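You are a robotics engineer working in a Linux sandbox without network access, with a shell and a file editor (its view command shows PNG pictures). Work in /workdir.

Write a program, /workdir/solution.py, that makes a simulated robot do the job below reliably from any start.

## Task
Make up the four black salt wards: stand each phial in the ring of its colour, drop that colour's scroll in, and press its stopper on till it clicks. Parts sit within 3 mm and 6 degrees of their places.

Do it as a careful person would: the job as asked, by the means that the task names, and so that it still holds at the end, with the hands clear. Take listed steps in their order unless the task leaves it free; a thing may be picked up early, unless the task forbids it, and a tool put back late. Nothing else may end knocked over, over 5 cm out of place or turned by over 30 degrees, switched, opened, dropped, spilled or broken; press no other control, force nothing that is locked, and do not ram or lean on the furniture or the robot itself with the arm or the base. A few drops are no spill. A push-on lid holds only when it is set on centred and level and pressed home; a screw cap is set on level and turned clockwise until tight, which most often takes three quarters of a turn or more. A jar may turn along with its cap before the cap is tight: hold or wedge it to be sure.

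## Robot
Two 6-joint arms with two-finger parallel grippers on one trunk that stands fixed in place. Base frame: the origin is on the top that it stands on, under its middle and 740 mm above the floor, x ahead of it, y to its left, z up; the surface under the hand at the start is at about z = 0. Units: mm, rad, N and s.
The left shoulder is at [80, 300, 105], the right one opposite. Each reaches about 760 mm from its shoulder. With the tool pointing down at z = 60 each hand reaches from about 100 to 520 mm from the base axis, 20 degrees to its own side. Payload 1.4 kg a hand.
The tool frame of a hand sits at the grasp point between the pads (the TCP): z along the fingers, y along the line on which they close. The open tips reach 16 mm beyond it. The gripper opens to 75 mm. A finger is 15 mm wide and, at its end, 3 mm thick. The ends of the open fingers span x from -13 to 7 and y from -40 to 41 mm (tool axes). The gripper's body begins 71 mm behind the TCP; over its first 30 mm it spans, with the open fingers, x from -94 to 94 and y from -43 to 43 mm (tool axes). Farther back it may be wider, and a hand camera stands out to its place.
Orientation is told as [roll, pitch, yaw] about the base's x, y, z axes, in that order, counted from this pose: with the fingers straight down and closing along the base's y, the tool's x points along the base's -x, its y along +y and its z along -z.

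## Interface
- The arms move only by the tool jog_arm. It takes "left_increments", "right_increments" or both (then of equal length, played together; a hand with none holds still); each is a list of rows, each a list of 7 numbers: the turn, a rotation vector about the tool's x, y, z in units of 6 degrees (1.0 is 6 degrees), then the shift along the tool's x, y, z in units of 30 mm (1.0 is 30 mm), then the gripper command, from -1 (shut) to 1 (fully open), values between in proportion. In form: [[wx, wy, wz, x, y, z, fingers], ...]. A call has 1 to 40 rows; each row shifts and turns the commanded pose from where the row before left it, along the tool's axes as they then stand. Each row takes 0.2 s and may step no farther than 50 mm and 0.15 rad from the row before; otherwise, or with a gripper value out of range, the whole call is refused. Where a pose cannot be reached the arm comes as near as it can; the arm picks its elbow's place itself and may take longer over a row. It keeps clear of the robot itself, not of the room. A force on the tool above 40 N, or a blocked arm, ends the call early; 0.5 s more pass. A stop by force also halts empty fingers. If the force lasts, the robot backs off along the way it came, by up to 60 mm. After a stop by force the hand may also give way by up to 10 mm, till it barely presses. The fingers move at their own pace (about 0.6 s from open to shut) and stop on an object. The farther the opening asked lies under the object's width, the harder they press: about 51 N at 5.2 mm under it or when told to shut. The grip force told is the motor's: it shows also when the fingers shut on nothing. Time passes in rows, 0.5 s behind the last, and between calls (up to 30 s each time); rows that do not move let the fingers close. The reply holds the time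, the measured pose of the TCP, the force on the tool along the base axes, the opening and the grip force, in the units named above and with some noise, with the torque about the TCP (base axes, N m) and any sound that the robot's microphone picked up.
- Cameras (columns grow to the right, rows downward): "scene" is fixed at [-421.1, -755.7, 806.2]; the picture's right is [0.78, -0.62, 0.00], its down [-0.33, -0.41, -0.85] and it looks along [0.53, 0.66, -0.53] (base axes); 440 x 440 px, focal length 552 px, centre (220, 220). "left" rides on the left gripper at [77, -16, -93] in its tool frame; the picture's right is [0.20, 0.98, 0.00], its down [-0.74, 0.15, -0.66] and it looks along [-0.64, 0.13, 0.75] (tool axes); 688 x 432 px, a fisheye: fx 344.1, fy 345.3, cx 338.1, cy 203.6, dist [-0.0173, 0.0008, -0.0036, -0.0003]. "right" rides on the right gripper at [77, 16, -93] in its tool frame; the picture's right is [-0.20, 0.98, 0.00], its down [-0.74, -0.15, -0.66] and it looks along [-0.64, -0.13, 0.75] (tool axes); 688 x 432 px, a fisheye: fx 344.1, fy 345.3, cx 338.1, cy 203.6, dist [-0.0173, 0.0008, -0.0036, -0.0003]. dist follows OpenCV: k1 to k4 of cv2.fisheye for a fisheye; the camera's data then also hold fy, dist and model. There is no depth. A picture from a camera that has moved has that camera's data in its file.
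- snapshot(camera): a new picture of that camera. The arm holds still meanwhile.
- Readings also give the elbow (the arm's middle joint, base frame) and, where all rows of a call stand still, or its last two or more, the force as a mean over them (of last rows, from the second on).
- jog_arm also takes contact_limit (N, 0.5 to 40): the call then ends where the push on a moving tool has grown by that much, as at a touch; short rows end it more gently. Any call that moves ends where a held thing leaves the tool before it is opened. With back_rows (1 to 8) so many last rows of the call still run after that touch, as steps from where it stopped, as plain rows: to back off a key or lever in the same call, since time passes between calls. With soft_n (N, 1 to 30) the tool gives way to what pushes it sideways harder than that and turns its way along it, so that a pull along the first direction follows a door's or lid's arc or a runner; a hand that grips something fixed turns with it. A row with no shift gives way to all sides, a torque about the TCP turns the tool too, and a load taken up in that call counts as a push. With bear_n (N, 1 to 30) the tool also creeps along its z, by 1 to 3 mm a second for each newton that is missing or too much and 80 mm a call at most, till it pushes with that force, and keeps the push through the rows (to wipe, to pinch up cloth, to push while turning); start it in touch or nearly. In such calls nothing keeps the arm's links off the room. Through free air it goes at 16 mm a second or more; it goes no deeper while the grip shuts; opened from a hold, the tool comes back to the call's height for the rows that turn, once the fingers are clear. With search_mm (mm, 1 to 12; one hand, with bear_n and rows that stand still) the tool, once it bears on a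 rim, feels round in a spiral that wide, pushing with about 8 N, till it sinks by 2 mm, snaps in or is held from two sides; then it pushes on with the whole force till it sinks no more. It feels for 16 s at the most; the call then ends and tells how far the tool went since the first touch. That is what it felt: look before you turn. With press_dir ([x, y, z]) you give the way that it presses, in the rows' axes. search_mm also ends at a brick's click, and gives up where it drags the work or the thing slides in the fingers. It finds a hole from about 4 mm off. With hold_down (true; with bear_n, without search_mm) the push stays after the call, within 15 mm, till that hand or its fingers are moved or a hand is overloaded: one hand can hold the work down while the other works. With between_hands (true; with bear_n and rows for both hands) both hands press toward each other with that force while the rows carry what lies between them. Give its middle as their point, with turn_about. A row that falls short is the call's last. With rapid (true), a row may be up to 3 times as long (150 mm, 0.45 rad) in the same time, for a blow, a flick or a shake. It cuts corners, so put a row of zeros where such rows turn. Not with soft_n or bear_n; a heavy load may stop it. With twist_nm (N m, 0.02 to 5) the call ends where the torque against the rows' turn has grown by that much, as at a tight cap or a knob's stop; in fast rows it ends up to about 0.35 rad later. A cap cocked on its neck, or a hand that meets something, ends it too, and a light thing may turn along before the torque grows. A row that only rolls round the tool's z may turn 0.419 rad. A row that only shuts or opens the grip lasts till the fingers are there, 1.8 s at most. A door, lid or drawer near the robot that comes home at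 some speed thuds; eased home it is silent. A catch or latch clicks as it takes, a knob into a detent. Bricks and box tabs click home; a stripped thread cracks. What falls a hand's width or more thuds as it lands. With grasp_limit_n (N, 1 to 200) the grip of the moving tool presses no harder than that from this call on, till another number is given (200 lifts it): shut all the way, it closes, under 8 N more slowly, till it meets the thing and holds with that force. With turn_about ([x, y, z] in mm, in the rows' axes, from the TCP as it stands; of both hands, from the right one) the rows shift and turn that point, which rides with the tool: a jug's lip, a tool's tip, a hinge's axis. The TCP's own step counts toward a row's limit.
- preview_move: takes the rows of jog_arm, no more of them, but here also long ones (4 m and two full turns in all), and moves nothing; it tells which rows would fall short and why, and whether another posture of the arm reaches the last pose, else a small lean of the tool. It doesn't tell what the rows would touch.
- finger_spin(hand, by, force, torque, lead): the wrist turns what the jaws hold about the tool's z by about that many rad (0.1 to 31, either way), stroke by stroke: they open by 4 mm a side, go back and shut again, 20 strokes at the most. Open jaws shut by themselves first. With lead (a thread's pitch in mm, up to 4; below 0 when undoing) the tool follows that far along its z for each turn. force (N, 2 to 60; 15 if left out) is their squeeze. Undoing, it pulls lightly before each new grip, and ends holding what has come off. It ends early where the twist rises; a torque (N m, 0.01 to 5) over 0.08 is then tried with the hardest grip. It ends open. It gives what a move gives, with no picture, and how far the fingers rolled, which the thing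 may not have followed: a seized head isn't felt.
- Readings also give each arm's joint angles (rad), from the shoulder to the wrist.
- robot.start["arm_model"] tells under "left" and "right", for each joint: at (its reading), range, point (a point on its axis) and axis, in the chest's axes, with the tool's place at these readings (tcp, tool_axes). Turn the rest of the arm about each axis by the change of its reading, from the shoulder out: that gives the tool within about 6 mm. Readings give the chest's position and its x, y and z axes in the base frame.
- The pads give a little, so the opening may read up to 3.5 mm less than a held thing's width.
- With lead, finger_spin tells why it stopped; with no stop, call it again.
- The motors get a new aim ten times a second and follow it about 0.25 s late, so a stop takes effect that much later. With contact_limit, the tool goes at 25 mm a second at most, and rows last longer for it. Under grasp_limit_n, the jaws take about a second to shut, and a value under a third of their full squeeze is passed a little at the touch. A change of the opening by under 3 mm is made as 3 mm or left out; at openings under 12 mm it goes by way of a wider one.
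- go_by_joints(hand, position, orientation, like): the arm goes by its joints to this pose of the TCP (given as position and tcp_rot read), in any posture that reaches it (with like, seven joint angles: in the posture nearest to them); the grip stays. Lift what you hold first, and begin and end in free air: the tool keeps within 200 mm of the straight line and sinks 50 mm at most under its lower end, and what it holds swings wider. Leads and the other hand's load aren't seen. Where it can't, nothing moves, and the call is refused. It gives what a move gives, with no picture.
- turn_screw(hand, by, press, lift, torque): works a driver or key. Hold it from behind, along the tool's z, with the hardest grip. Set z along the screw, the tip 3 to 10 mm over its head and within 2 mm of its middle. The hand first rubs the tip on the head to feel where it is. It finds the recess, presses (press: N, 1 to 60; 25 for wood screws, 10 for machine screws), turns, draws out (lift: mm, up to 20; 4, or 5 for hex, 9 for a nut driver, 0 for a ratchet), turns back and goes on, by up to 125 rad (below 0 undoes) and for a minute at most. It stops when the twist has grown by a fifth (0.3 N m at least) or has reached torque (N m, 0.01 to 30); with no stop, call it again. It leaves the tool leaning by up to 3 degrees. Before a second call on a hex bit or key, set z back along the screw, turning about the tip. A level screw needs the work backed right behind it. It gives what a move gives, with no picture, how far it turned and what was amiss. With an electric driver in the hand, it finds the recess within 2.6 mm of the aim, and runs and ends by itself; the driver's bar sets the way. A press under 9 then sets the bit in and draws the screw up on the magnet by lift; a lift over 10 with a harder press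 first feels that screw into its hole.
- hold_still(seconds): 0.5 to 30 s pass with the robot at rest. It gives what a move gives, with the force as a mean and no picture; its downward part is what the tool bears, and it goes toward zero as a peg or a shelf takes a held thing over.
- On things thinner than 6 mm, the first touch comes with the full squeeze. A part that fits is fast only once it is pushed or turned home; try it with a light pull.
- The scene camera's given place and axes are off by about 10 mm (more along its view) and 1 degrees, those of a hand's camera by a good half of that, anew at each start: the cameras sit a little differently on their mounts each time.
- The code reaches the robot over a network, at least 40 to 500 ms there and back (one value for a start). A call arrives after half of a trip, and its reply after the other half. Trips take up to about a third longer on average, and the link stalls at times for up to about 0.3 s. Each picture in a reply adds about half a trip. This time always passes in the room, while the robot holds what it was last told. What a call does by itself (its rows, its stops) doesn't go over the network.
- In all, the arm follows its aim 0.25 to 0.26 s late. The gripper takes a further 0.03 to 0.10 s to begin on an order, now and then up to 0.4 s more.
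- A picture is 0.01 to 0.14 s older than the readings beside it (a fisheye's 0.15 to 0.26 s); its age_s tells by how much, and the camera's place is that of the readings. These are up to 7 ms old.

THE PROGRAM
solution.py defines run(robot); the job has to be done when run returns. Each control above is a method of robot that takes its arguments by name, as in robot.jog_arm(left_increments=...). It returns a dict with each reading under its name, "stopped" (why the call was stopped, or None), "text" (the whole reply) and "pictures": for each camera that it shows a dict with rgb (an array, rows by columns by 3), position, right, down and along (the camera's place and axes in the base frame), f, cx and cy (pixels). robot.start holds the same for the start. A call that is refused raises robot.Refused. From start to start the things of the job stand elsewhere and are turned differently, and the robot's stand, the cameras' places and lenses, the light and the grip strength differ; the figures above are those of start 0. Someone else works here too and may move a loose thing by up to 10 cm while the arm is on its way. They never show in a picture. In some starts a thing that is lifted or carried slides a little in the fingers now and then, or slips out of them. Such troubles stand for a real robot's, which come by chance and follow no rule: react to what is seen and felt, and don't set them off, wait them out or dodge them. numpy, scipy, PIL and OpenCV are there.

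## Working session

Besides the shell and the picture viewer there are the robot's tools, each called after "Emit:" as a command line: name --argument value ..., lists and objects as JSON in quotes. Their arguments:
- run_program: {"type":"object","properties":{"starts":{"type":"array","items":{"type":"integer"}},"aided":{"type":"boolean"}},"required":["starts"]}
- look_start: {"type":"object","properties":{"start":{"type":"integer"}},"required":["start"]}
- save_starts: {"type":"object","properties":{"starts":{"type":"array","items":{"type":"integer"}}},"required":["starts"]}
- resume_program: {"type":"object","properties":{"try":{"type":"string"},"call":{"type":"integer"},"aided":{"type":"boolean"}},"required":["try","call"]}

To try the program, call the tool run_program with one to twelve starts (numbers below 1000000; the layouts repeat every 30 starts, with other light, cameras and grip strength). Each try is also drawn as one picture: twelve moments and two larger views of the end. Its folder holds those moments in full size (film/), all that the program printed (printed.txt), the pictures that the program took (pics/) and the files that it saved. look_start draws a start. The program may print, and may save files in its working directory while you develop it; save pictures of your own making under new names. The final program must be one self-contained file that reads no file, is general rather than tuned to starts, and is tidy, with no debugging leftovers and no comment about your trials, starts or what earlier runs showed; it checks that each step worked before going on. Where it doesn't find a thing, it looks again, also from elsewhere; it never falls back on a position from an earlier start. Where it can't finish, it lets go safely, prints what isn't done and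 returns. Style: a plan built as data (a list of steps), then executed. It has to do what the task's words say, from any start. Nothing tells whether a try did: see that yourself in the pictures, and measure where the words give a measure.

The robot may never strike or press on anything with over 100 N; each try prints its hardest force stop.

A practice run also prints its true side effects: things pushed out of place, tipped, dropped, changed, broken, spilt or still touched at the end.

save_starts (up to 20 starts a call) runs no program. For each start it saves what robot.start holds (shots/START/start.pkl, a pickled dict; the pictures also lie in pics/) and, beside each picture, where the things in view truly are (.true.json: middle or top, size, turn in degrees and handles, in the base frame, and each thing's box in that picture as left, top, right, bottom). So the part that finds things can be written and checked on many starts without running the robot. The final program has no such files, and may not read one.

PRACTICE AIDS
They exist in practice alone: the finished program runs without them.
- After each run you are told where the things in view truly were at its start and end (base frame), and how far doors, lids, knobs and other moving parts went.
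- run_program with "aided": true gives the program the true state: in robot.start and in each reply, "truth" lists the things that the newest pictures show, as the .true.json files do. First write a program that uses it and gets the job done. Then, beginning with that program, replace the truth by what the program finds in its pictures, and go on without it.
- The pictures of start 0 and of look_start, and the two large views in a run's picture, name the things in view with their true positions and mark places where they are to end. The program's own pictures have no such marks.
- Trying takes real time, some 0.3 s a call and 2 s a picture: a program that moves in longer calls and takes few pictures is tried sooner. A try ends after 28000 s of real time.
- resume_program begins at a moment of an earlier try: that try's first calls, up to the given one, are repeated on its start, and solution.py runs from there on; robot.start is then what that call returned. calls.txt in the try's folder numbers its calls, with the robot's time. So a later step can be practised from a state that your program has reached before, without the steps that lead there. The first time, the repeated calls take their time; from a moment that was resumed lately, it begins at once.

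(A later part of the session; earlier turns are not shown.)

```bash
cd /workdir && wc -l src/*.py tools/*.py && ls runs exp
```

```text
   19 src/a_head.py
  126 src/b_geom.py
   65 src/c_camera.py
  102 src/d_things.py
  164 src/e_view.py
  142 src/f_model.py
  122 src/g_world.py
  106 src/h_space.py
    9 tools/S.py
   36 tools/anch.py
   37 tools/base.py
    7 tools/build.py
   11 tools/cam.py
    5 tools/ed.py
   18 tools/kin.py
    7 tools/load.py
   20 tools/mini.py
   18 tools/rec.py
   20 tools/replay.py
   16 tools/sheet.py
   12 tools/sum.py
   27 tools/t1.py
   60 tools/t10.py
    9 tools/t11.py
   35 tools/t12.py
   13 tools/t13.py
   15 tools/t14.py
   17 tools/t2.py
   25 tools/t3.py
   26 tools/t4.py
  120 tools/t5.py
   30 tools/t6.py
   26 tools/t7.py
   21 tools/t8.py
   16 tools/t9.py
   14 tools/truth.py
   31 tools/vis.py
 1547 total
exp:
e1.py

runs:
002_start1
004_start0
005_start0
006_start0
007_start101
007_start102
007_start103
007_start107
007_start108
007_start116
007_start94
007_start95
008_start0
```

```bash
cd /workdir && cat src/a_head.py src/b_geom.py src/c_camera.py src/d_things.py
```

```text
"""Make up the four black salt wards.

The hand cameras survey the table, and the same pictures calibrate the arms. Each step of the plan then
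looks for its part, picks it, sets it in its place and checks the outcome.
"""
import itertools
from dataclasses import dataclass, replace
from functools import cached_property

import cv2
import numpy as np
from scipy import sparse
from scipy.optimize import least_squares
from scipy.spatial.transform import Rotation

HANDS = ("left", "right")
COLOURS = ("red", "green", "blue", "yellow")
UP = np.array([0.0, 0.0, 1.0])
DEG = np.pi / 180
# ---------------------------------------------------------------- geometry

def unit(v):
    return v / np.linalg.norm(v, axis=-1, keepdims=True)


def wrap(angle):
    return (angle + np.pi) % (2 * np.pi) - np.pi


def skew(v):
    return np.cross(np.eye(3), np.asarray(v, float)[..., None, :])


def turn(vector):
    """Rotation matrices of rotation vectors."""
    k = skew(vector)
    angle = np.linalg.norm(vector, axis=-1)[..., None, None] + 1e-12
    return np.eye(3) + np.sin(angle) / angle * k + (1 - np.cos(angle)) / angle ** 2 * (k @ k)


def rotvec(matrix):
    return Rotation.from_matrix(matrix).as_rotvec()


def frame(rotation=np.eye(3), position=np.zeros(3)):
    """Homogeneous poses of rotations and positions."""
    rotation, position = np.asarray(rotation), np.asarray(position)
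    pose = np.zeros(np.broadcast_shapes(rotation.shape[:-2], position.shape[:-1]) + (4, 4))
    pose[..., :3, :3], pose[..., :3, 3], pose[..., 3, 3] = rotation, position, 1
    return pose


def apply(pose, points):
    return points @ np.swapaxes(pose[..., :3, :3], -1, -2) + (pose[..., None, :3, 3] if pose.ndim > 2 else pose[:3, 3])


def shifted(pose, by):
    return frame(position=by) @ pose


def across(axis):
    """Two unit vectors at right angles to each other and to the axis."""
    x, y, z = axis
    p, q, r = (z, 0, -x) if abs(y) < 0.9 else (0, -z, y)
    return np.array([[p, q, r], [y * r - z * q, z * p - x * r, x * q - y * p]]) / (p * p + q * q + r * r) ** 0.5


def bearing(angle):
    return np.stack([np.cos(angle), np.sin(angle), np.zeros_like(angle)], -1)


def angle_about(axis, start, end):
    sine = (np.cross(start, end) * axis).sum(-1)
    return np.arctan2(sine, (start * end).sum(-1) - (start * axis).sum(-1) * (end * axis).sum(-1))


def attitude(heading, lean, axis=UP):
    """Tool axes for fingers that point down the axis, face the heading about it and lean forward."""
    heading, lean = np.asarray(heading, float)[..., None], np.asarray(lean, float)[..., None]
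    about = np.column_stack([*across(axis), axis])
    return about @ turn(heading * UP) @ turn(lean * [0, -1, 0]) @ np.diag([-1.0, 1, -1])


class Chain:
    """An arm's nominal kinematics: a waist, three parallel pitch joints and a two-joint wrist."""

    MASSES = np.array([0.0, 1.4, 1.0, 0.45, 0.4, 0.7])

    def __init__(self, model, chest):
        self.used = [i for i, axis in enumerate(model["axis"]) if any(axis)]
        self.home = np.array(model["at"])[self.used]
        self.limits = np.array(model["range"])[self.used]
        self.points = np.array(model["point"])[self.used] + chest
        self.axes = unit(np.array(model["axis"])[self.used])
        self.tcp = frame(turn(rotvec(np.transpose(model["tool_axes"]))), np.add(model["tcp"], chest))
        self.wrist = self.points[4] + self.axes[4] * (self.axes[4] @ (self.points[5] - self.points[4]))
        self.base = self.points[0] * [1, 1, 0]

    def forward(self, q):
        """Tool poses, joint points and joint axes at these joint angles."""
        turns = turn((q - self.home)[..., None] * self.axes)
        steps = frame(turns, self.points - np.einsum("...ij,...j->...i", turns, self.points))
        links = np.stack(list(itertools.accumulate(np.moveaxis(steps, -3, 0), np.matmul)), -3)
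        points = np.einsum("...ij,...j->...i", links[..., :3, :3], self.points) + links[..., :3, 3]
        return links[..., 5, :, :] @ self.tcp, points, np.einsum("...ij,...j->...i", links[..., :3, :3], self.axes)

    def inverse(self, poses):
        """Joint angles (elbow up) for an array of tool poses; NaN beyond the reach."""
        motion = poses @ np.linalg.inv(self.tcp)
        normal = self.axes[1]
        outward = np.cross(normal, UP)
        wrist = motion[:, :3, :3] @ self.wrist + motion[:, :3, 3] - self.base
        waist = angle_about(self.axes[0], outward, wrist)
        rest = turn(-waist[:, None] * self.axes[0]) @ motion[:, :3, :3]
        cross_axis = np.cross(normal, rest @ self.axes[5]) * np.sign(np.cross(normal, self.axes[5]) @ self.axes[4])
        pitch = angle_about(normal, self.axes[4], cross_axis)
        rest = turn(-pitch[:, None] * normal) @ rest
        side = angle_about(self.axes[4], self.axes[5], rest @ self.axes[5])
        rest = turn(-side[:, None] * self.axes[4]) @ rest
        roll = angle_about(self.axes[5], self.axes[4], rest @ self.axes[4])
        shoulder, elbow, tip, hub = (np.vstack([self.points[1:4], self.wrist]) - self.base) @ (outward + 1j * UP)
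        upper, fore = elbow - shoulder, tip - elbow
        span = np.hypot(wrist[:, 0], wrist[:, 1]) + 1j * wrist[:, 2] + (tip - hub) * np.exp(-1j * pitch) - shoulder
        cosine = (abs(upper) ** 2 + abs(span) ** 2 - abs(fore) ** 2) / (2 * abs(upper) * abs(span))
        with np.errstate(invalid="ignore"):
            raised = abs(upper) * unit(span[:, None])[:, 0] * np.exp(1j * np.arccos(cosine))
            first, second = np.angle(upper / raised), np.angle(fore / (span - raised))
        return wrap(self.home + np.column_stack([waist, first, second - first, pitch - second, side, roll]))

    def slack(self, q):
        """How far the joints are from their nearest stop (rad); below zero where there is no solution."""
        return np.nan_to_num(np.minimum(q - self.limits[:, 0], self.limits[:, 1] - q).min(-1), nan=-1)

    def gravity(self, q):
        """Rough torques (N m) that the arm's own weight puts on its joints."""
        tool, points, axes = self.forward(q)
        ends = np.concatenate([points[..., 1:, :], tool[..., None, :3, 3]], -2)
        centres = (points + ends) / 2
        centres[..., 5, :] = tool[..., :3, :3] @ [-40, 0, -90] + tool[..., :3, 3]
        moments = np.cumsum((self.MASSES[:, None] * centres)[..., ::-1, :], -2)[..., ::-1, :]
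        levers = moments - np.cumsum(self.MASSES[::-1])[::-1, None] * points
        return (np.cross(levers, -9.81e-3 * UP) * axes).sum(-1)

    def azimuth(self, point):
        return np.arctan2(point[..., 1] - self.base[1], point[..., 0] - self.base[0])
# ---------------------------------------------------------------- pictures

def paint(rgb, colour):
    """A score that is above zero where the pixels have this colour."""
    level = np.log(rgb + np.float32(6))
    a, b = level[..., 0] - level[..., 1], level[..., 1] - level[..., 2]
    if colour == "red":
        return np.minimum(a - 0.7 * b - 0.3, 3 * (b + 0.12))
    if colour == "green":
        return np.minimum(-a - 0.15, b)
    if colour == "blue":
        return np.minimum(-b - 0.8 * a - 0.2, 2 * (-b - 0.05))
    if colour == "yellow":
        glare = np.clip(0.5 * (level[..., 1] - 5.2), 0, 0.15)
        return np.minimum(b - 0.5 * a - 0.52 + glare, 3 * (0.65 - a)) - 3 * np.maximum(-a - 0.08, 0)
    if colour == "white":
        return level[..., 2] - 4.8
    return 4.6 - level.max(-1)


def normals(outline, inside):
    """Unit normals of short pieces of outline (n, 2 ends, 2), pointing away from the inside."""
    normal = unit((outline[:, 1] - outline[:, 0])[:, ::-1] * [1, -1] + 1e-9)
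    return normal * np.sign(((outline[:, 0] - inside) * normal).sum(1))[:, None]


def edges(image, pixels, normal, colour, span):
    """Where the colour ends along each normal, within the span; also tells which edges are there."""
    steps = np.arange(-span - 3, span + 3.01, 0.5)
    places = np.float32(pixels[:, None] + steps[:, None] * normal[:, None])
    profile = np.float32(cv2.remap(image, places[..., 0], places[..., 1], cv2.INTER_LINEAR))
    score = paint(profile, colour)
    inner, outer = (score[:, 2:-10] + score[:, 4:-8]) / 2, (score[:, 8:-4] + score[:, 10:-2]) / 2
    contrast = np.clip(inner, -0.5, 0.35) - np.clip(outer, -0.15, 0.8) + 0.2 * (inner - outer)
    contrast *= np.exp(-0.3 * (steps[6:-6] / span) ** 2)
    rows, best = np.arange(len(pixels)), contrast.argmax(1)
    piece = profile[rows[:, None], best[:, None] + np.arange(13)]
    beyond = piece[:, 10:12].mean(1)
    step = piece[:, 1:3].mean(1) - beyond
    share = ((piece - beyond[:, None]) * step[:, None]).sum(2) / ((step ** 2).sum(1) + 1e-6)[:, None]
    offset = steps[best + 6] + (np.clip(share[:, 2:11], 0, 1).sum(1) - 4.5) / 2
    found = (contrast[rows, best] > 0.15) & (inner[rows, best] > -0.1)
    found &= (places.min((1, 2)) > 1) & (places.max(1) < np.array(image.shape[1::-1]) - 2).all(1)
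    return pixels + offset[:, None] * normal, found


class Lens:
    """A fisheye lens."""

    def __init__(self, picture):
        self.focal = np.array([picture["f"], picture["fy"]])
        self.centre = np.array([picture["cx"], picture["cy"]])
        self.stretch = np.r_[picture["dist"][::-1], 1]

    def project(self, points):
        radius = np.hypot(points[..., 0], points[..., 1]) + 1e-9
        angle = np.minimum(np.arctan2(radius, points[..., 2]), 1.5)
        return self.centre + self.focal * points[..., :2] * (angle * np.polyval(self.stretch, angle ** 2) / radius)[..., None]

    def rays(self, pixels):
        flat = (pixels - self.centre) / self.focal
        angle = radius = np.linalg.norm(flat, axis=-1, keepdims=True) + 1e-9
        for _ in range(5):
            angle = radius / np.polyval(self.stretch, angle ** 2)
        return np.concatenate([flat * np.sin(angle) / radius, np.cos(angle)], -1)
# ---------------------------------------------------------------- the parts

@dataclass
class Patch:
    """A coloured convex piece of a round part, as (radius, height) pairs; its core hides some of it."""
    profile: list
    core: list = None
    white: bool = False


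BODIES = {
    "ring": [(21.8, 0)],
    "phial": [(12.6, -50), (12.6, 50)],
    "scroll": [(7.6, -17.2), (7.6, 17.2)],
    "stopper": [(8.5, -14), (13.2, -6), (13.2, 6), (9, 8.2), (4, 9)],
}
PATCHES = {
    "ring": [Patch([(21.8, 0)], [(14.4, 0.01)])],
    "phial": [Patch([(12.54, -16.4), (12.54, 4)], [(12.54, 4.01)]),
              Patch([(12.72, 46), (12.72, 50)], [(10.3, 50.01)], white=True)],
    "scroll": [Patch([(7.54, -17.2), (7.54, 17.2)])],
    "stopper": [Patch(BODIES["stopper"][1:], [(9.7, -6.01), (8.5, -14)])],
}
HOLDER = np.array([224.0, 68, 32])
BOARDS = {"phial board": np.array([290.0, 240, 18]), "stopper board": np.array([290.0, 150, 18])}
LEAFLET, LEAFLET_LEAN = np.array([40.0, 430, 282]), 20 * DEG
BOARD_TOP, BOARD_SEAT, HOLDER_SEAT = 18.0, 4.0, 6.0
FLOORS = {"ring": [HOLDER[2]], "phial": [BOARD_SEAT], "scroll": [0, BOARD_TOP], "stopper": [0, BOARD_TOP]}
TILTS = {"ring": [], "phial": [], "scroll": [90], "stopper": [63, 90, 131, 180]}
CIRCLE = bearing(np.arange(40) * 2 * np.pi / 40)[:, :2]

# One finger in the tool frame, y counted from its pad: the edges that the hand camera sees, and its bulk.
FINGER_OUTLINE = np.array([[-32.8, 1, -15], [-5.4, 0, 15.6], [6.3, 0.1, 16], [6.3, 2.8, 16], [6.3, 7.6, -11.3],
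                           [6.3, 17.5, -35]])
FINGER_BULK = np.vstack([FINGER_OUTLINE[1:4], [[7, 29, -60], [7, 0, -60], [-72, 0, -60], [-72, 20, -60]]])


def rest_height(kind, axis):
    """How far a part's centre lies above its lowest point."""
    return max(radius * max(1 - axis[2] ** 2, 0) ** 0.5 - height * axis[2] for radius, height in BODIES[kind])


def outline(eye, centre, axis, profile):
    """The corners of a round convex body's outline as seen from the eye."""
    circle = CIRCLE @ across(axis)
    points = np.concatenate([centre + height * axis + radius * circle for radius, height in profile])
    look, rays = unit(centre - eye), points - eye
    flat = rays @ across(look).T / (rays @ look)[:, None]
    return points[cv2.convexHull(np.float32(flat * 1000), returnPoints=False)[:, 0]]


def subdivide(line, counts):
    """Evenly spread points on each piece of a polyline, each with a second point just behind it."""
    counts = np.maximum(np.asarray(counts, int), 1)
    piece = np.repeat(np.arange(len(counts)), counts)
    share = (np.arange(len(piece)) - (np.cumsum(counts) - counts)[piece] + 0.5) / counts[piece]
    return line[piece, None] + (share[:, None] + [0, 0.01])[..., None] * (line[piece + 1] - line[piece])[:, None]


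class Thing:
    """A part in one resting place: its centre and axis, and what was assumed about them beforehand."""

    def __init__(self, kind, colour, centre, axis=UP, spread=None):
        self.kind, self.colour = kind, colour
        self.state = self.expected = np.r_[centre, axis]
        level = [0.4, 0.01, 0.01, 0.01] if abs(axis[2]) > 0.99 else [1, 0.15, 0.15, 0.06]
        self.spread = np.array([20, 20, *level] if spread is None else spread, float)

    @classmethod
    def resting(cls, kind, colour, place, floor, axis=UP):
        return cls(kind, colour, [place[0], place[1], floor + rest_height(kind, axis)], axis)

    def __str__(self):
        return f"{self.colour} {self.kind}"

    @property
    def centre(self):
        return self.state[:3]

    @property
    def axis(self):
        return unit(self.state[3:])

    @property
    def upright(self):
        return self.axis[2] > np.cos(12 * DEG)

    def carried(self, motion):
        return Thing(self.kind, self.colour, apply(motion, self.centre), motion[:3, :3] @ self.axis, self.spread)

    def silhouette(self, eye):
        profile = BODIES[self.kind] if self.kind != "phial" else [(12.7, -22), (12.7, 50)]
        return outline(eye, self.centre, self.axis, profile)

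    def shapes(self, eye, patch):
        """The outline of a patch and, if it lies in front, that of its core."""
        shapes = [outline(eye, self.centre, self.axis, patch.profile)]
        if patch.core:
            height = patch.core[0][1]
            if ((eye - self.centre) @ self.axis - height) * (height - np.mean([h for _, h in patch.profile])) > 0:
                shapes.append(outline(eye, self.centre, self.axis, patch.core))
        return shapes
```

```bash
cd /workdir && cat src/e_view.py src/f_model.py
```

```text
# ---------------------------------------------------------------- seeing parts in one picture

def fill(canvas, pixels, value):
    cv2.fillConvexPoly(canvas, np.int32(np.round(pixels * 16)), value, cv2.LINE_8, 4)


def joined(mask, reach):
    """The mask with its narrow gaps closed."""
    disc = cv2.getStructuringElement(cv2.MORPH_ELLIPSE, (2 * round(reach) + 1,) * 2)
    return cv2.morphologyEx(np.uint8(mask), cv2.MORPH_CLOSE, disc) > 0


def sample(image, pixels):
    """The image at these pixels, and zero outside it."""
    column, row = np.moveaxis(np.int32(np.round(pixels)), -1, 0)
    inside = (column >= 0) & (column < image.shape[1]) & (row >= 0) & (row < image.shape[0])
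    return image[row * inside, column * inside] * inside


@dataclass
class Sighting:
    """A part's centre and axis in a camera's frame; the weight turns a misfit into standard deviations."""
    view: "View"
    thing: Thing
    state: np.ndarray
    weight: np.ndarray
    misfit: float = 0.0


class View:
    """A hand camera's picture and the arm's state when it was taken."""

    def __init__(self, picture, arm):
        self.image, self.lens, self.arm = picture["rgb"], Lens(picture), arm
        self.q, self.ways, self.width = arm.q, arm.ways, arm.width
        self.slack = np.zeros(6)
        self.pose = arm.true_tool(self.q, self.ways) @ arm.mount
        self.masks = {}

    @property
    def eye(self):
        return self.pose[:3, 3]

    def pixels(self, points):
        return self.lens.project((points - self.eye) @ self.pose[:3, :3])

    def rays(self, pixels):
        return self.lens.rays(pixels) @ self.pose[:3, :3].T

    def mask(self, colour):
        if colour not in self.masks:
            smooth = cv2.GaussianBlur(self.image, (0, 0), 0.7)
            self.masks[colour] = (paint(smooth, colour) > 0) & (smooth.max(-1) > 24)
            if colour == "yellow":
                self.masks[colour] &= cv2.dilate(np.uint8(self.mask("green")), np.ones((7, 7), np.uint8)) == 0
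        return self.masks[colour]

    def blobs(self, colour):
        """The middles and areas of the patches of this colour."""
        _, _, stats, middles = cv2.connectedComponentsWithStats(np.uint8(joined(self.mask(colour), 4)))
        return [(middle, area) for middle, area in zip(middles[1:], stats[1:, 4]) if area > 90]

    def on_paper(self, pixel, area):
        """Whether the surroundings of a patch are white or grey, not wood."""
        around = np.float32([sample(self.image[..., k], pixel + CIRCLE * (area ** 0.5 + 4)) for k in (0, 2)])
        return np.median((around[0] - around[1]) / (around[0] + 1)) < 0.2

    @cached_property
    def open(self):
        """The pixels that the gripper leaves free."""
        canvas = np.zeros(self.image.shape[:2], np.uint8)
        cv2.circle(canvas, np.int32(self.lens.centre), 335, 1, -1)
        for shape in self.arm.shadows(self.lens, self.width, (1, -1)):
            fill(canvas, shape, 0)
        return cv2.erode(canvas, np.ones((5, 5), np.uint8))

    def clear(self, thing, others):
        """The pixels that neither the gripper nor the parts in front of the thing cover."""
        canvas = self.open.copy()
        for other in others:
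            nearer = np.linalg.norm(other.centre - self.eye) < np.linalg.norm(thing.centre - self.eye)
            if nearer and other.kind != "ring" and (other.centre - self.eye) @ self.pose[:3, 2] > 40:
                fill(canvas, self.pixels(other.silhouette(self.eye)), 0)
        return canvas

    def render(self, thing, patch, margin=8):
        """The pixels round a patch, and which of them it should colour."""
        shapes = [self.pixels(shape) for shape in thing.shapes(self.eye, patch)]
        corner = np.floor(shapes[0].min(0)) - margin
        width, height = np.int32(np.minimum(shapes[0].max(0) + margin - corner, 400))
        canvas = np.zeros((height, width), np.uint8)
        for shape, value in zip(shapes, (1, 0)):
            fill(canvas, shape - corner, value)
        return corner + np.stack(np.meshgrid(np.arange(width), np.arange(height)), -1), canvas > 0

    def overlap(self, thing, clear):
        """How well the thing's colour matches the picture, what share of it is in view, and how far off it seems."""
        if unit(thing.centre - self.eye) @ self.pose[:3, 2] < 0.5:
            return 0.0, 0.0, np.zeros(3)
        pixels, drawn = self.render(thing, PATCHES[thing.kind][0])
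        open_to_view = sample(clear, pixels) > 0
        seen = joined(sample(self.mask(thing.colour), pixels), 700 / np.linalg.norm(thing.centre - self.eye))
        shown, seen = drawn & open_to_view, seen & open_to_view
        share = shown.sum() / max(drawn.sum(), 1)
        if not shown.any() or not seen.any():
            return 0.0, share, np.zeros(3)
        rays = self.rays(np.array([pixels[seen].mean(0), pixels[shown].mean(0)]))
        spots = rays / np.minimum(rays[:, 2:], -0.1) * (thing.centre[2] - self.eye[2])
        return (shown & seen).sum() / (shown | seen).sum(), share, spots[0] - spots[1]

    def contour(self, thing, patch, clear):
        """Points on a patch's visible outline, their pixels and the normals there."""
        around, drawn = self.render(thing, patch)
        found = []
        for shape, sign in zip(thing.shapes(self.eye, patch), (1, -1)):
            line = np.vstack([shape, shape[:1]])
            lengths = np.linalg.norm(np.diff(self.pixels(line), axis=0), axis=1)
            pieces = subdivide(line, lengths / 2.5)
            ends = self.pixels(pieces)
            points, pixels = pieces[:, 0], ends[:, 0]
            normal = sign * normals(ends, pixels.mean(0))
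            keep = sample(drawn, pixels - normal - around[0, 0]) & ~sample(drawn, pixels + 2 * normal - around[0, 0])
            keep &= (sample(clear, pixels + 2 * normal) & sample(clear, pixels - 2 * normal)) > 0
            if sign < 0:
                sideways = across(thing.axis)
                keep &= unit((points - thing.centre) @ sideways.T) @ unit(sideways @ (self.eye - thing.centre)) > 0.3
            found.append(np.column_stack([points, pixels, normal])[keep])
        return np.split(np.vstack(found), [3, 5], 1)

    def measure(self, thing, clear, spans=(6, 3, 2), doubt=(3, 3, 3, 0.05, 0.05)):
        """Fit the thing's outline to the picture's edges; None if they aren't there."""
        fit, moved = thing, np.zeros(5)
        sideways = across(thing.axis)
        for span in spans:
            rows, gaps, wanted = [], [], 0
            for number, patch in enumerate(PATCHES[thing.kind]):
                points, pixels, normal = self.contour(fit, patch, clear)
                if len(points) < 8:
                    continue
                ends, found = edges(self.image, pixels, normal, "white" if patch.white else thing.colour, span)
                slope = np.column_stack([((self.pixels(points + step) - pixels) * normal).sum(1) for step in np.eye(3) / 10]) * 10
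                tilt = ((points - fit.centre) @ fit.axis)[:, None] * (slope @ sideways.T)
                tilt -= (points - fit.centre) @ sideways.T * (slope @ fit.axis)[:, None]
                rows.append(np.column_stack([slope, tilt, np.tile(np.eye(2)[number], (len(points), 1))])[found])
                gaps.append(((ends - pixels) * normal).sum(1)[found])
                wanted += len(points)
            if sum(map(len, gaps)) < max(14, 0.35 * wanted):
                return None
            rows, gaps = np.vstack(rows), np.concatenate(gaps)
            prior, step = np.r_[doubt, 0.25, 0.25] ** -2.0, np.zeros(7)
            for scale in np.geomspace(span, span / 4, 5):
                weights = 1 / (1 + ((gaps - rows @ step) / scale) ** 2) ** 2 / 0.5 ** 2
                information, pull = rows.T * weights @ rows, rows.T @ (weights * gaps)
                step = np.linalg.solve(information + np.diag(prior), pull - prior * np.r_[moved, 0, 0])
            moved += step[:5]
            last, fit = fit, Thing(thing.kind, thing.colour, fit.centre + step[:3], unit(fit.axis + step[3:5] @ sideways))
        if (abs(gaps - rows @ step) < 0.7).sum() < max(14, 0.45 * wanted):
            return None
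        covariance = np.linalg.inv(information + np.diag(np.array([40, 40, 40, 0.6, 0.6, 0.25, 0.25]) ** -2))
        step = covariance @ pull
        whiten = np.linalg.inv(np.linalg.cholesky(covariance[:5, :5] + np.diag([0.1, 0.1, 0.1, 0.005, 0.005]) ** 2))
        axes = self.pose[:3, :3]
        state = np.r_[(last.centre + step[:3] - self.eye) @ axes, (last.axis + step[3:5] @ sideways) @ axes]
        return Sighting(self, thing, state, np.hstack([whiten[:, :3] @ axes, whiten[:, 3:] @ sideways @ axes]))
# ---------------------------------------------------------------- where an arm truly is

class ArmModel:
    """An arm's readings, and the errors that lie between them and the true pose of its tool."""

    # Rows: joint offsets, sag per N m, play, and shift and turn of the base and of the tool (mm and degrees).
    UNITS = np.where((np.arange(5)[:, None] > 2) & (np.arange(6) < 3), 1, DEG)
    USUAL = UNITS * [[0, 0.3, 0, 0.3, 0, 0], [0, 0, 0, 0.6, 0.3, 0], [-0.15, 0, 0, 0, 0, 0],
                     [1, 0, 1, 0, -0.9, 0], [0, 0.3, 0, 0, 0, 0]]
    DOUBT = UNITS * [[1, 1, 1.5, 4, 2.5, 2.5], [0.01, 0.15, 0.2, 0.5, 0.5, 0.1], [0.07, 0.04, 0.04, 0.08, 0.08, 0.08],
                     [1.5, 1.5, 2, 0.3, 0.6, 0.1], [0.6, 0.6, 0.6, 0.4, 0.4, 0.4]]
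    SLACK = np.array([0.08, 0.05, 0.05, 0.08, 0.1, 0.1]) * DEG

    def __init__(self, hand, start):
        self.hand = hand
        self.chain = Chain(start["arm_model"][hand], np.array(start["chest position"]))
        self.errors = self.USUAL
        self.ready = self.chain.inverse(frame(attitude(0, 0), self.chain.base + [338, 0, 120])[None])[0]
        self.ready_torques, self.ready_tcp = self.chain.gravity(self.ready), self.chain.forward(self.ready)[0][:3, 3]
        self.q, self.ways = self.chain.home, np.zeros(6)
        self.note(start)
        self.told_mount = self.mount = np.linalg.inv(self.reading) @ self.camera_reading(start["pictures"][hand])

    @staticmethod
    def camera_reading(picture):
        axes = np.column_stack([picture["right"], picture["down"], picture["along"]])
        return frame(turn(rotvec(axes)), picture["position"])

    def note(self, reply):
        """Take in the readings of a reply."""
        axes = Rotation.from_euler("xyz", reply[f"{self.hand}_tcp_rot"]).as_matrix() * [-1, 1, -1]
        self.reading = frame(axes, reply[f"{self.hand}_position"])
        self.width = reply[f"{self.hand}_gripper_width"]
        q = self.chain.inverse(self.reading[None])[0]
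        q = q if np.isfinite(q).all() else np.array(reply[f"{self.hand}_joint angles"])[self.chain.used]
        self.q, self.ways = q, np.clip(self.ways + (q - self.q) / (0.15 * DEG), -1, 1)

    def footing(self, errors):
        """The true pose of the arm's base, given that the tool's position reads about right in the ready pose."""
        offset, sag, _, base, _ = errors
        tilt, tcp = turn(base[3:]), self.chain.forward(self.ready + offset + sag * self.ready_torques)[0][:3, 3]
        return frame(tilt, base[:3] + self.ready_tcp - tilt @ tcp)

    def true_tool(self, q, ways, slack=0, errors=None, torques=None):
        offset, sag, play, _, tool = errors = self.errors if errors is None else errors
        torques = self.chain.gravity(q) if torques is None else torques
        poses = self.chain.forward(q + offset + sag * torques + play * ways + slack)[0]
        return self.footing(errors) @ poses @ frame(turn(tool[3:]), tool[:3])

    def joints_for(self, poses, ways=0, slack=0):
        """The joint readings at which the tool truly has these poses; NaN beyond the reach."""
        offset, sag, play, _, tool = self.errors
        flange = np.linalg.inv(frame(turn(tool[3:]), tool[:3]))
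        q = self.chain.inverse(np.linalg.inv(self.footing(self.errors)) @ poses @ flange)
        q = q - offset - play * ways - slack
        return q - sag * self.chain.gravity(q - sag * self.chain.gravity(q))

    def shadows(self, lens, width, sides):
        """The outlines of the fingers and of their rail in this hand's pictures."""
        bodies = [(FINGER_BULK + [0, width / 2, 0]) * [1, side, 1] for side in sides]
        bodies += [np.array(list(itertools.product((-94, 0), (-45, 45), (-63, -75))))]
        camera = np.linalg.inv(self.mount)
        return [cv2.convexHull(np.float32(lens.project(apply(camera, body))))[:, 0] for body in bodies]

    def find_fingers(self, views):
        """Correct the camera's mount, so that the open fingers fall where these pictures show them."""
        image, lens = np.mean([np.float32(view.image) for view in views], 0), views[0].lens
        image *= 170 / np.median(image.max(-1))
        pieces = subdivide(FINGER_OUTLINE, [24, 6, 2, 14, 14]) + [0, views[0].width / 2, 0]
        pieces = np.stack([pieces, pieces * [1, -1, 1]])

        def mount(change):
            return frame(turn(change[3:]) @ self.told_mount[:3, :3], self.told_mount[:3, 3] + change[:3])

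        def seen(change, points=pieces[:, :, 0].reshape(-1, 3)):
            return lens.project(apply(np.linalg.inv(mount(change)), points))

        normal = np.vstack([normals(ends, ends[:, 0].mean(0)) for ends in seen(np.zeros(6), pieces)])
        shifts = np.array(list(itertools.product(np.arange(-20, 21, 2.0), repeat=3)))
        trials = seen(np.zeros(6), pieces[:, :, 0].reshape(-1, 3) - shifts[:, None])
        level = np.log(cv2.GaussianBlur(image.max(-1), (0, 0), 2) + 6)
        contrast = np.clip(sample(level, trials + 4 * normal) - sample(level, trials - 4 * normal), -0.5, 0.7)
        change = np.r_[shifts[contrast.mean(1).argmax()], 0, 0, 0]
        doubt = np.array([6, 6, 6, 0.4 * DEG, 0.4 * DEG, 0.4 * DEG])
        for span in (7, 3, 2):
            ends, found = edges(image, seen(change), normal, "dark", span)
            change = least_squares(lambda c: np.r_[((seen(c) - ends) * normal).sum(1)[found] / 0.5, c / doubt],
                                   change, loss="soft_l1", x_scale=doubt).x
        self.mount = mount(change)
        return (abs(((seen(change) - ends) * normal).sum(1))[found] < 0.6).sum() > 0.6 * len(found)


def adjust(arms, sightings, rounds=2, tolerance=4.0):
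    """Fit the arms' errors, each picture's slack and the parts' poses to all sightings at once."""
    views = list(dict.fromkeys(s.view for s in sightings))
    things = list(dict.fromkeys(s.thing for s in sightings))
    in_view = np.array([views.index(s.view) for s in sightings])
    of_thing = np.array([things.index(s.thing) for s in sightings])
    of_arm = np.array([arms.index(view.arm) for view in views])
    states, weights = np.array([s.state for s in sightings]), np.array([s.weight for s in sightings])
    q, ways = np.array([view.q for view in views]), np.array([view.ways for view in views])
    torques = np.array([view.arm.chain.gravity(view.q) for view in views])

    def cameras(errors, slack):
        poses = np.empty((len(views), 4, 4))
        for number, arm in enumerate(arms):
            own = of_arm == number
            poses[own] = arm.true_tool(q[own], ways[own], slack[own], errors[number].reshape(5, 6), torques[own]) @ arm.mount
        return poses

    def misfits(errors, slack, parts):
        poses, part = cameras(errors, slack)[in_view], parts[of_thing]
        local = np.stack([part[:, :3] - poses[:, :3, 3], unit(part[:, 3:])], 1) @ poses[:, :3, :3]
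        return np.einsum("nij,nj->ni", weights, local.reshape(-1, 6) - states)

    blocks = [np.array([arm.errors.ravel() for arm in arms]), np.array([view.slack for view in views]),
              np.array([thing.state for thing in things])]
    starts = np.cumsum([0] + [block.size for block in blocks])
    expected = np.r_[np.tile(ArmModel.USUAL.ravel(), len(arms)), np.zeros(blocks[1].size),
                     np.ravel([thing.expected for thing in things])]
    prior = np.r_[np.tile(ArmModel.DOUBT.ravel(), len(arms)), np.tile(ArmModel.SLACK, len(views)),
                  np.ravel([thing.spread for thing in things])] ** -2
    columns = np.hstack([start + owner[:, None] * block.shape[1] + np.arange(block.shape[1])
                         for start, owner, block in zip(starts, (of_arm[in_view], in_view, of_thing), blocks)])
    for _ in range(rounds):
        misfit = misfits(*blocks)
        slopes = np.stack([misfits(*blocks[:k], block + 1e-5 * nudge, *blocks[k + 1:]) - misfit
                           for k, block in enumerate(blocks) for nudge in np.eye(block.shape[1])], -1) * 1e5
        trust = 1 / np.sqrt(1 + (misfit ** 2).sum(1, keepdims=True) / tolerance ** 2)
        jacobian = sparse.csr_matrix(((slopes * trust[..., None]).ravel(), np.repeat(columns, 5, 0).ravel(),
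                                      np.arange(misfit.size + 1) * columns.shape[1]), (misfit.size, starts[3]))
        pull = jacobian.T @ (misfit * trust).ravel() + prior * (np.concatenate(blocks, None) - expected)
        step = np.linalg.solve((jacobian.T @ jacobian).toarray() + np.diag(prior), pull)
        blocks = [block - step[start:start + block.size].reshape(block.shape) for start, block in zip(starts, blocks)]
    for arm, errors in zip(arms, blocks[0]):
        arm.errors = errors.reshape(5, 6)
    for view, slack, pose in zip(views, blocks[1], cameras(*blocks[:2])):
        view.slack, view.pose = slack, pose
    for thing, state in zip(things, blocks[2]):
        thing.state = state
    for sighting, misfit in zip(sightings, misfits(*blocks)):
        sighting.misfit = np.linalg.norm(misfit)
```

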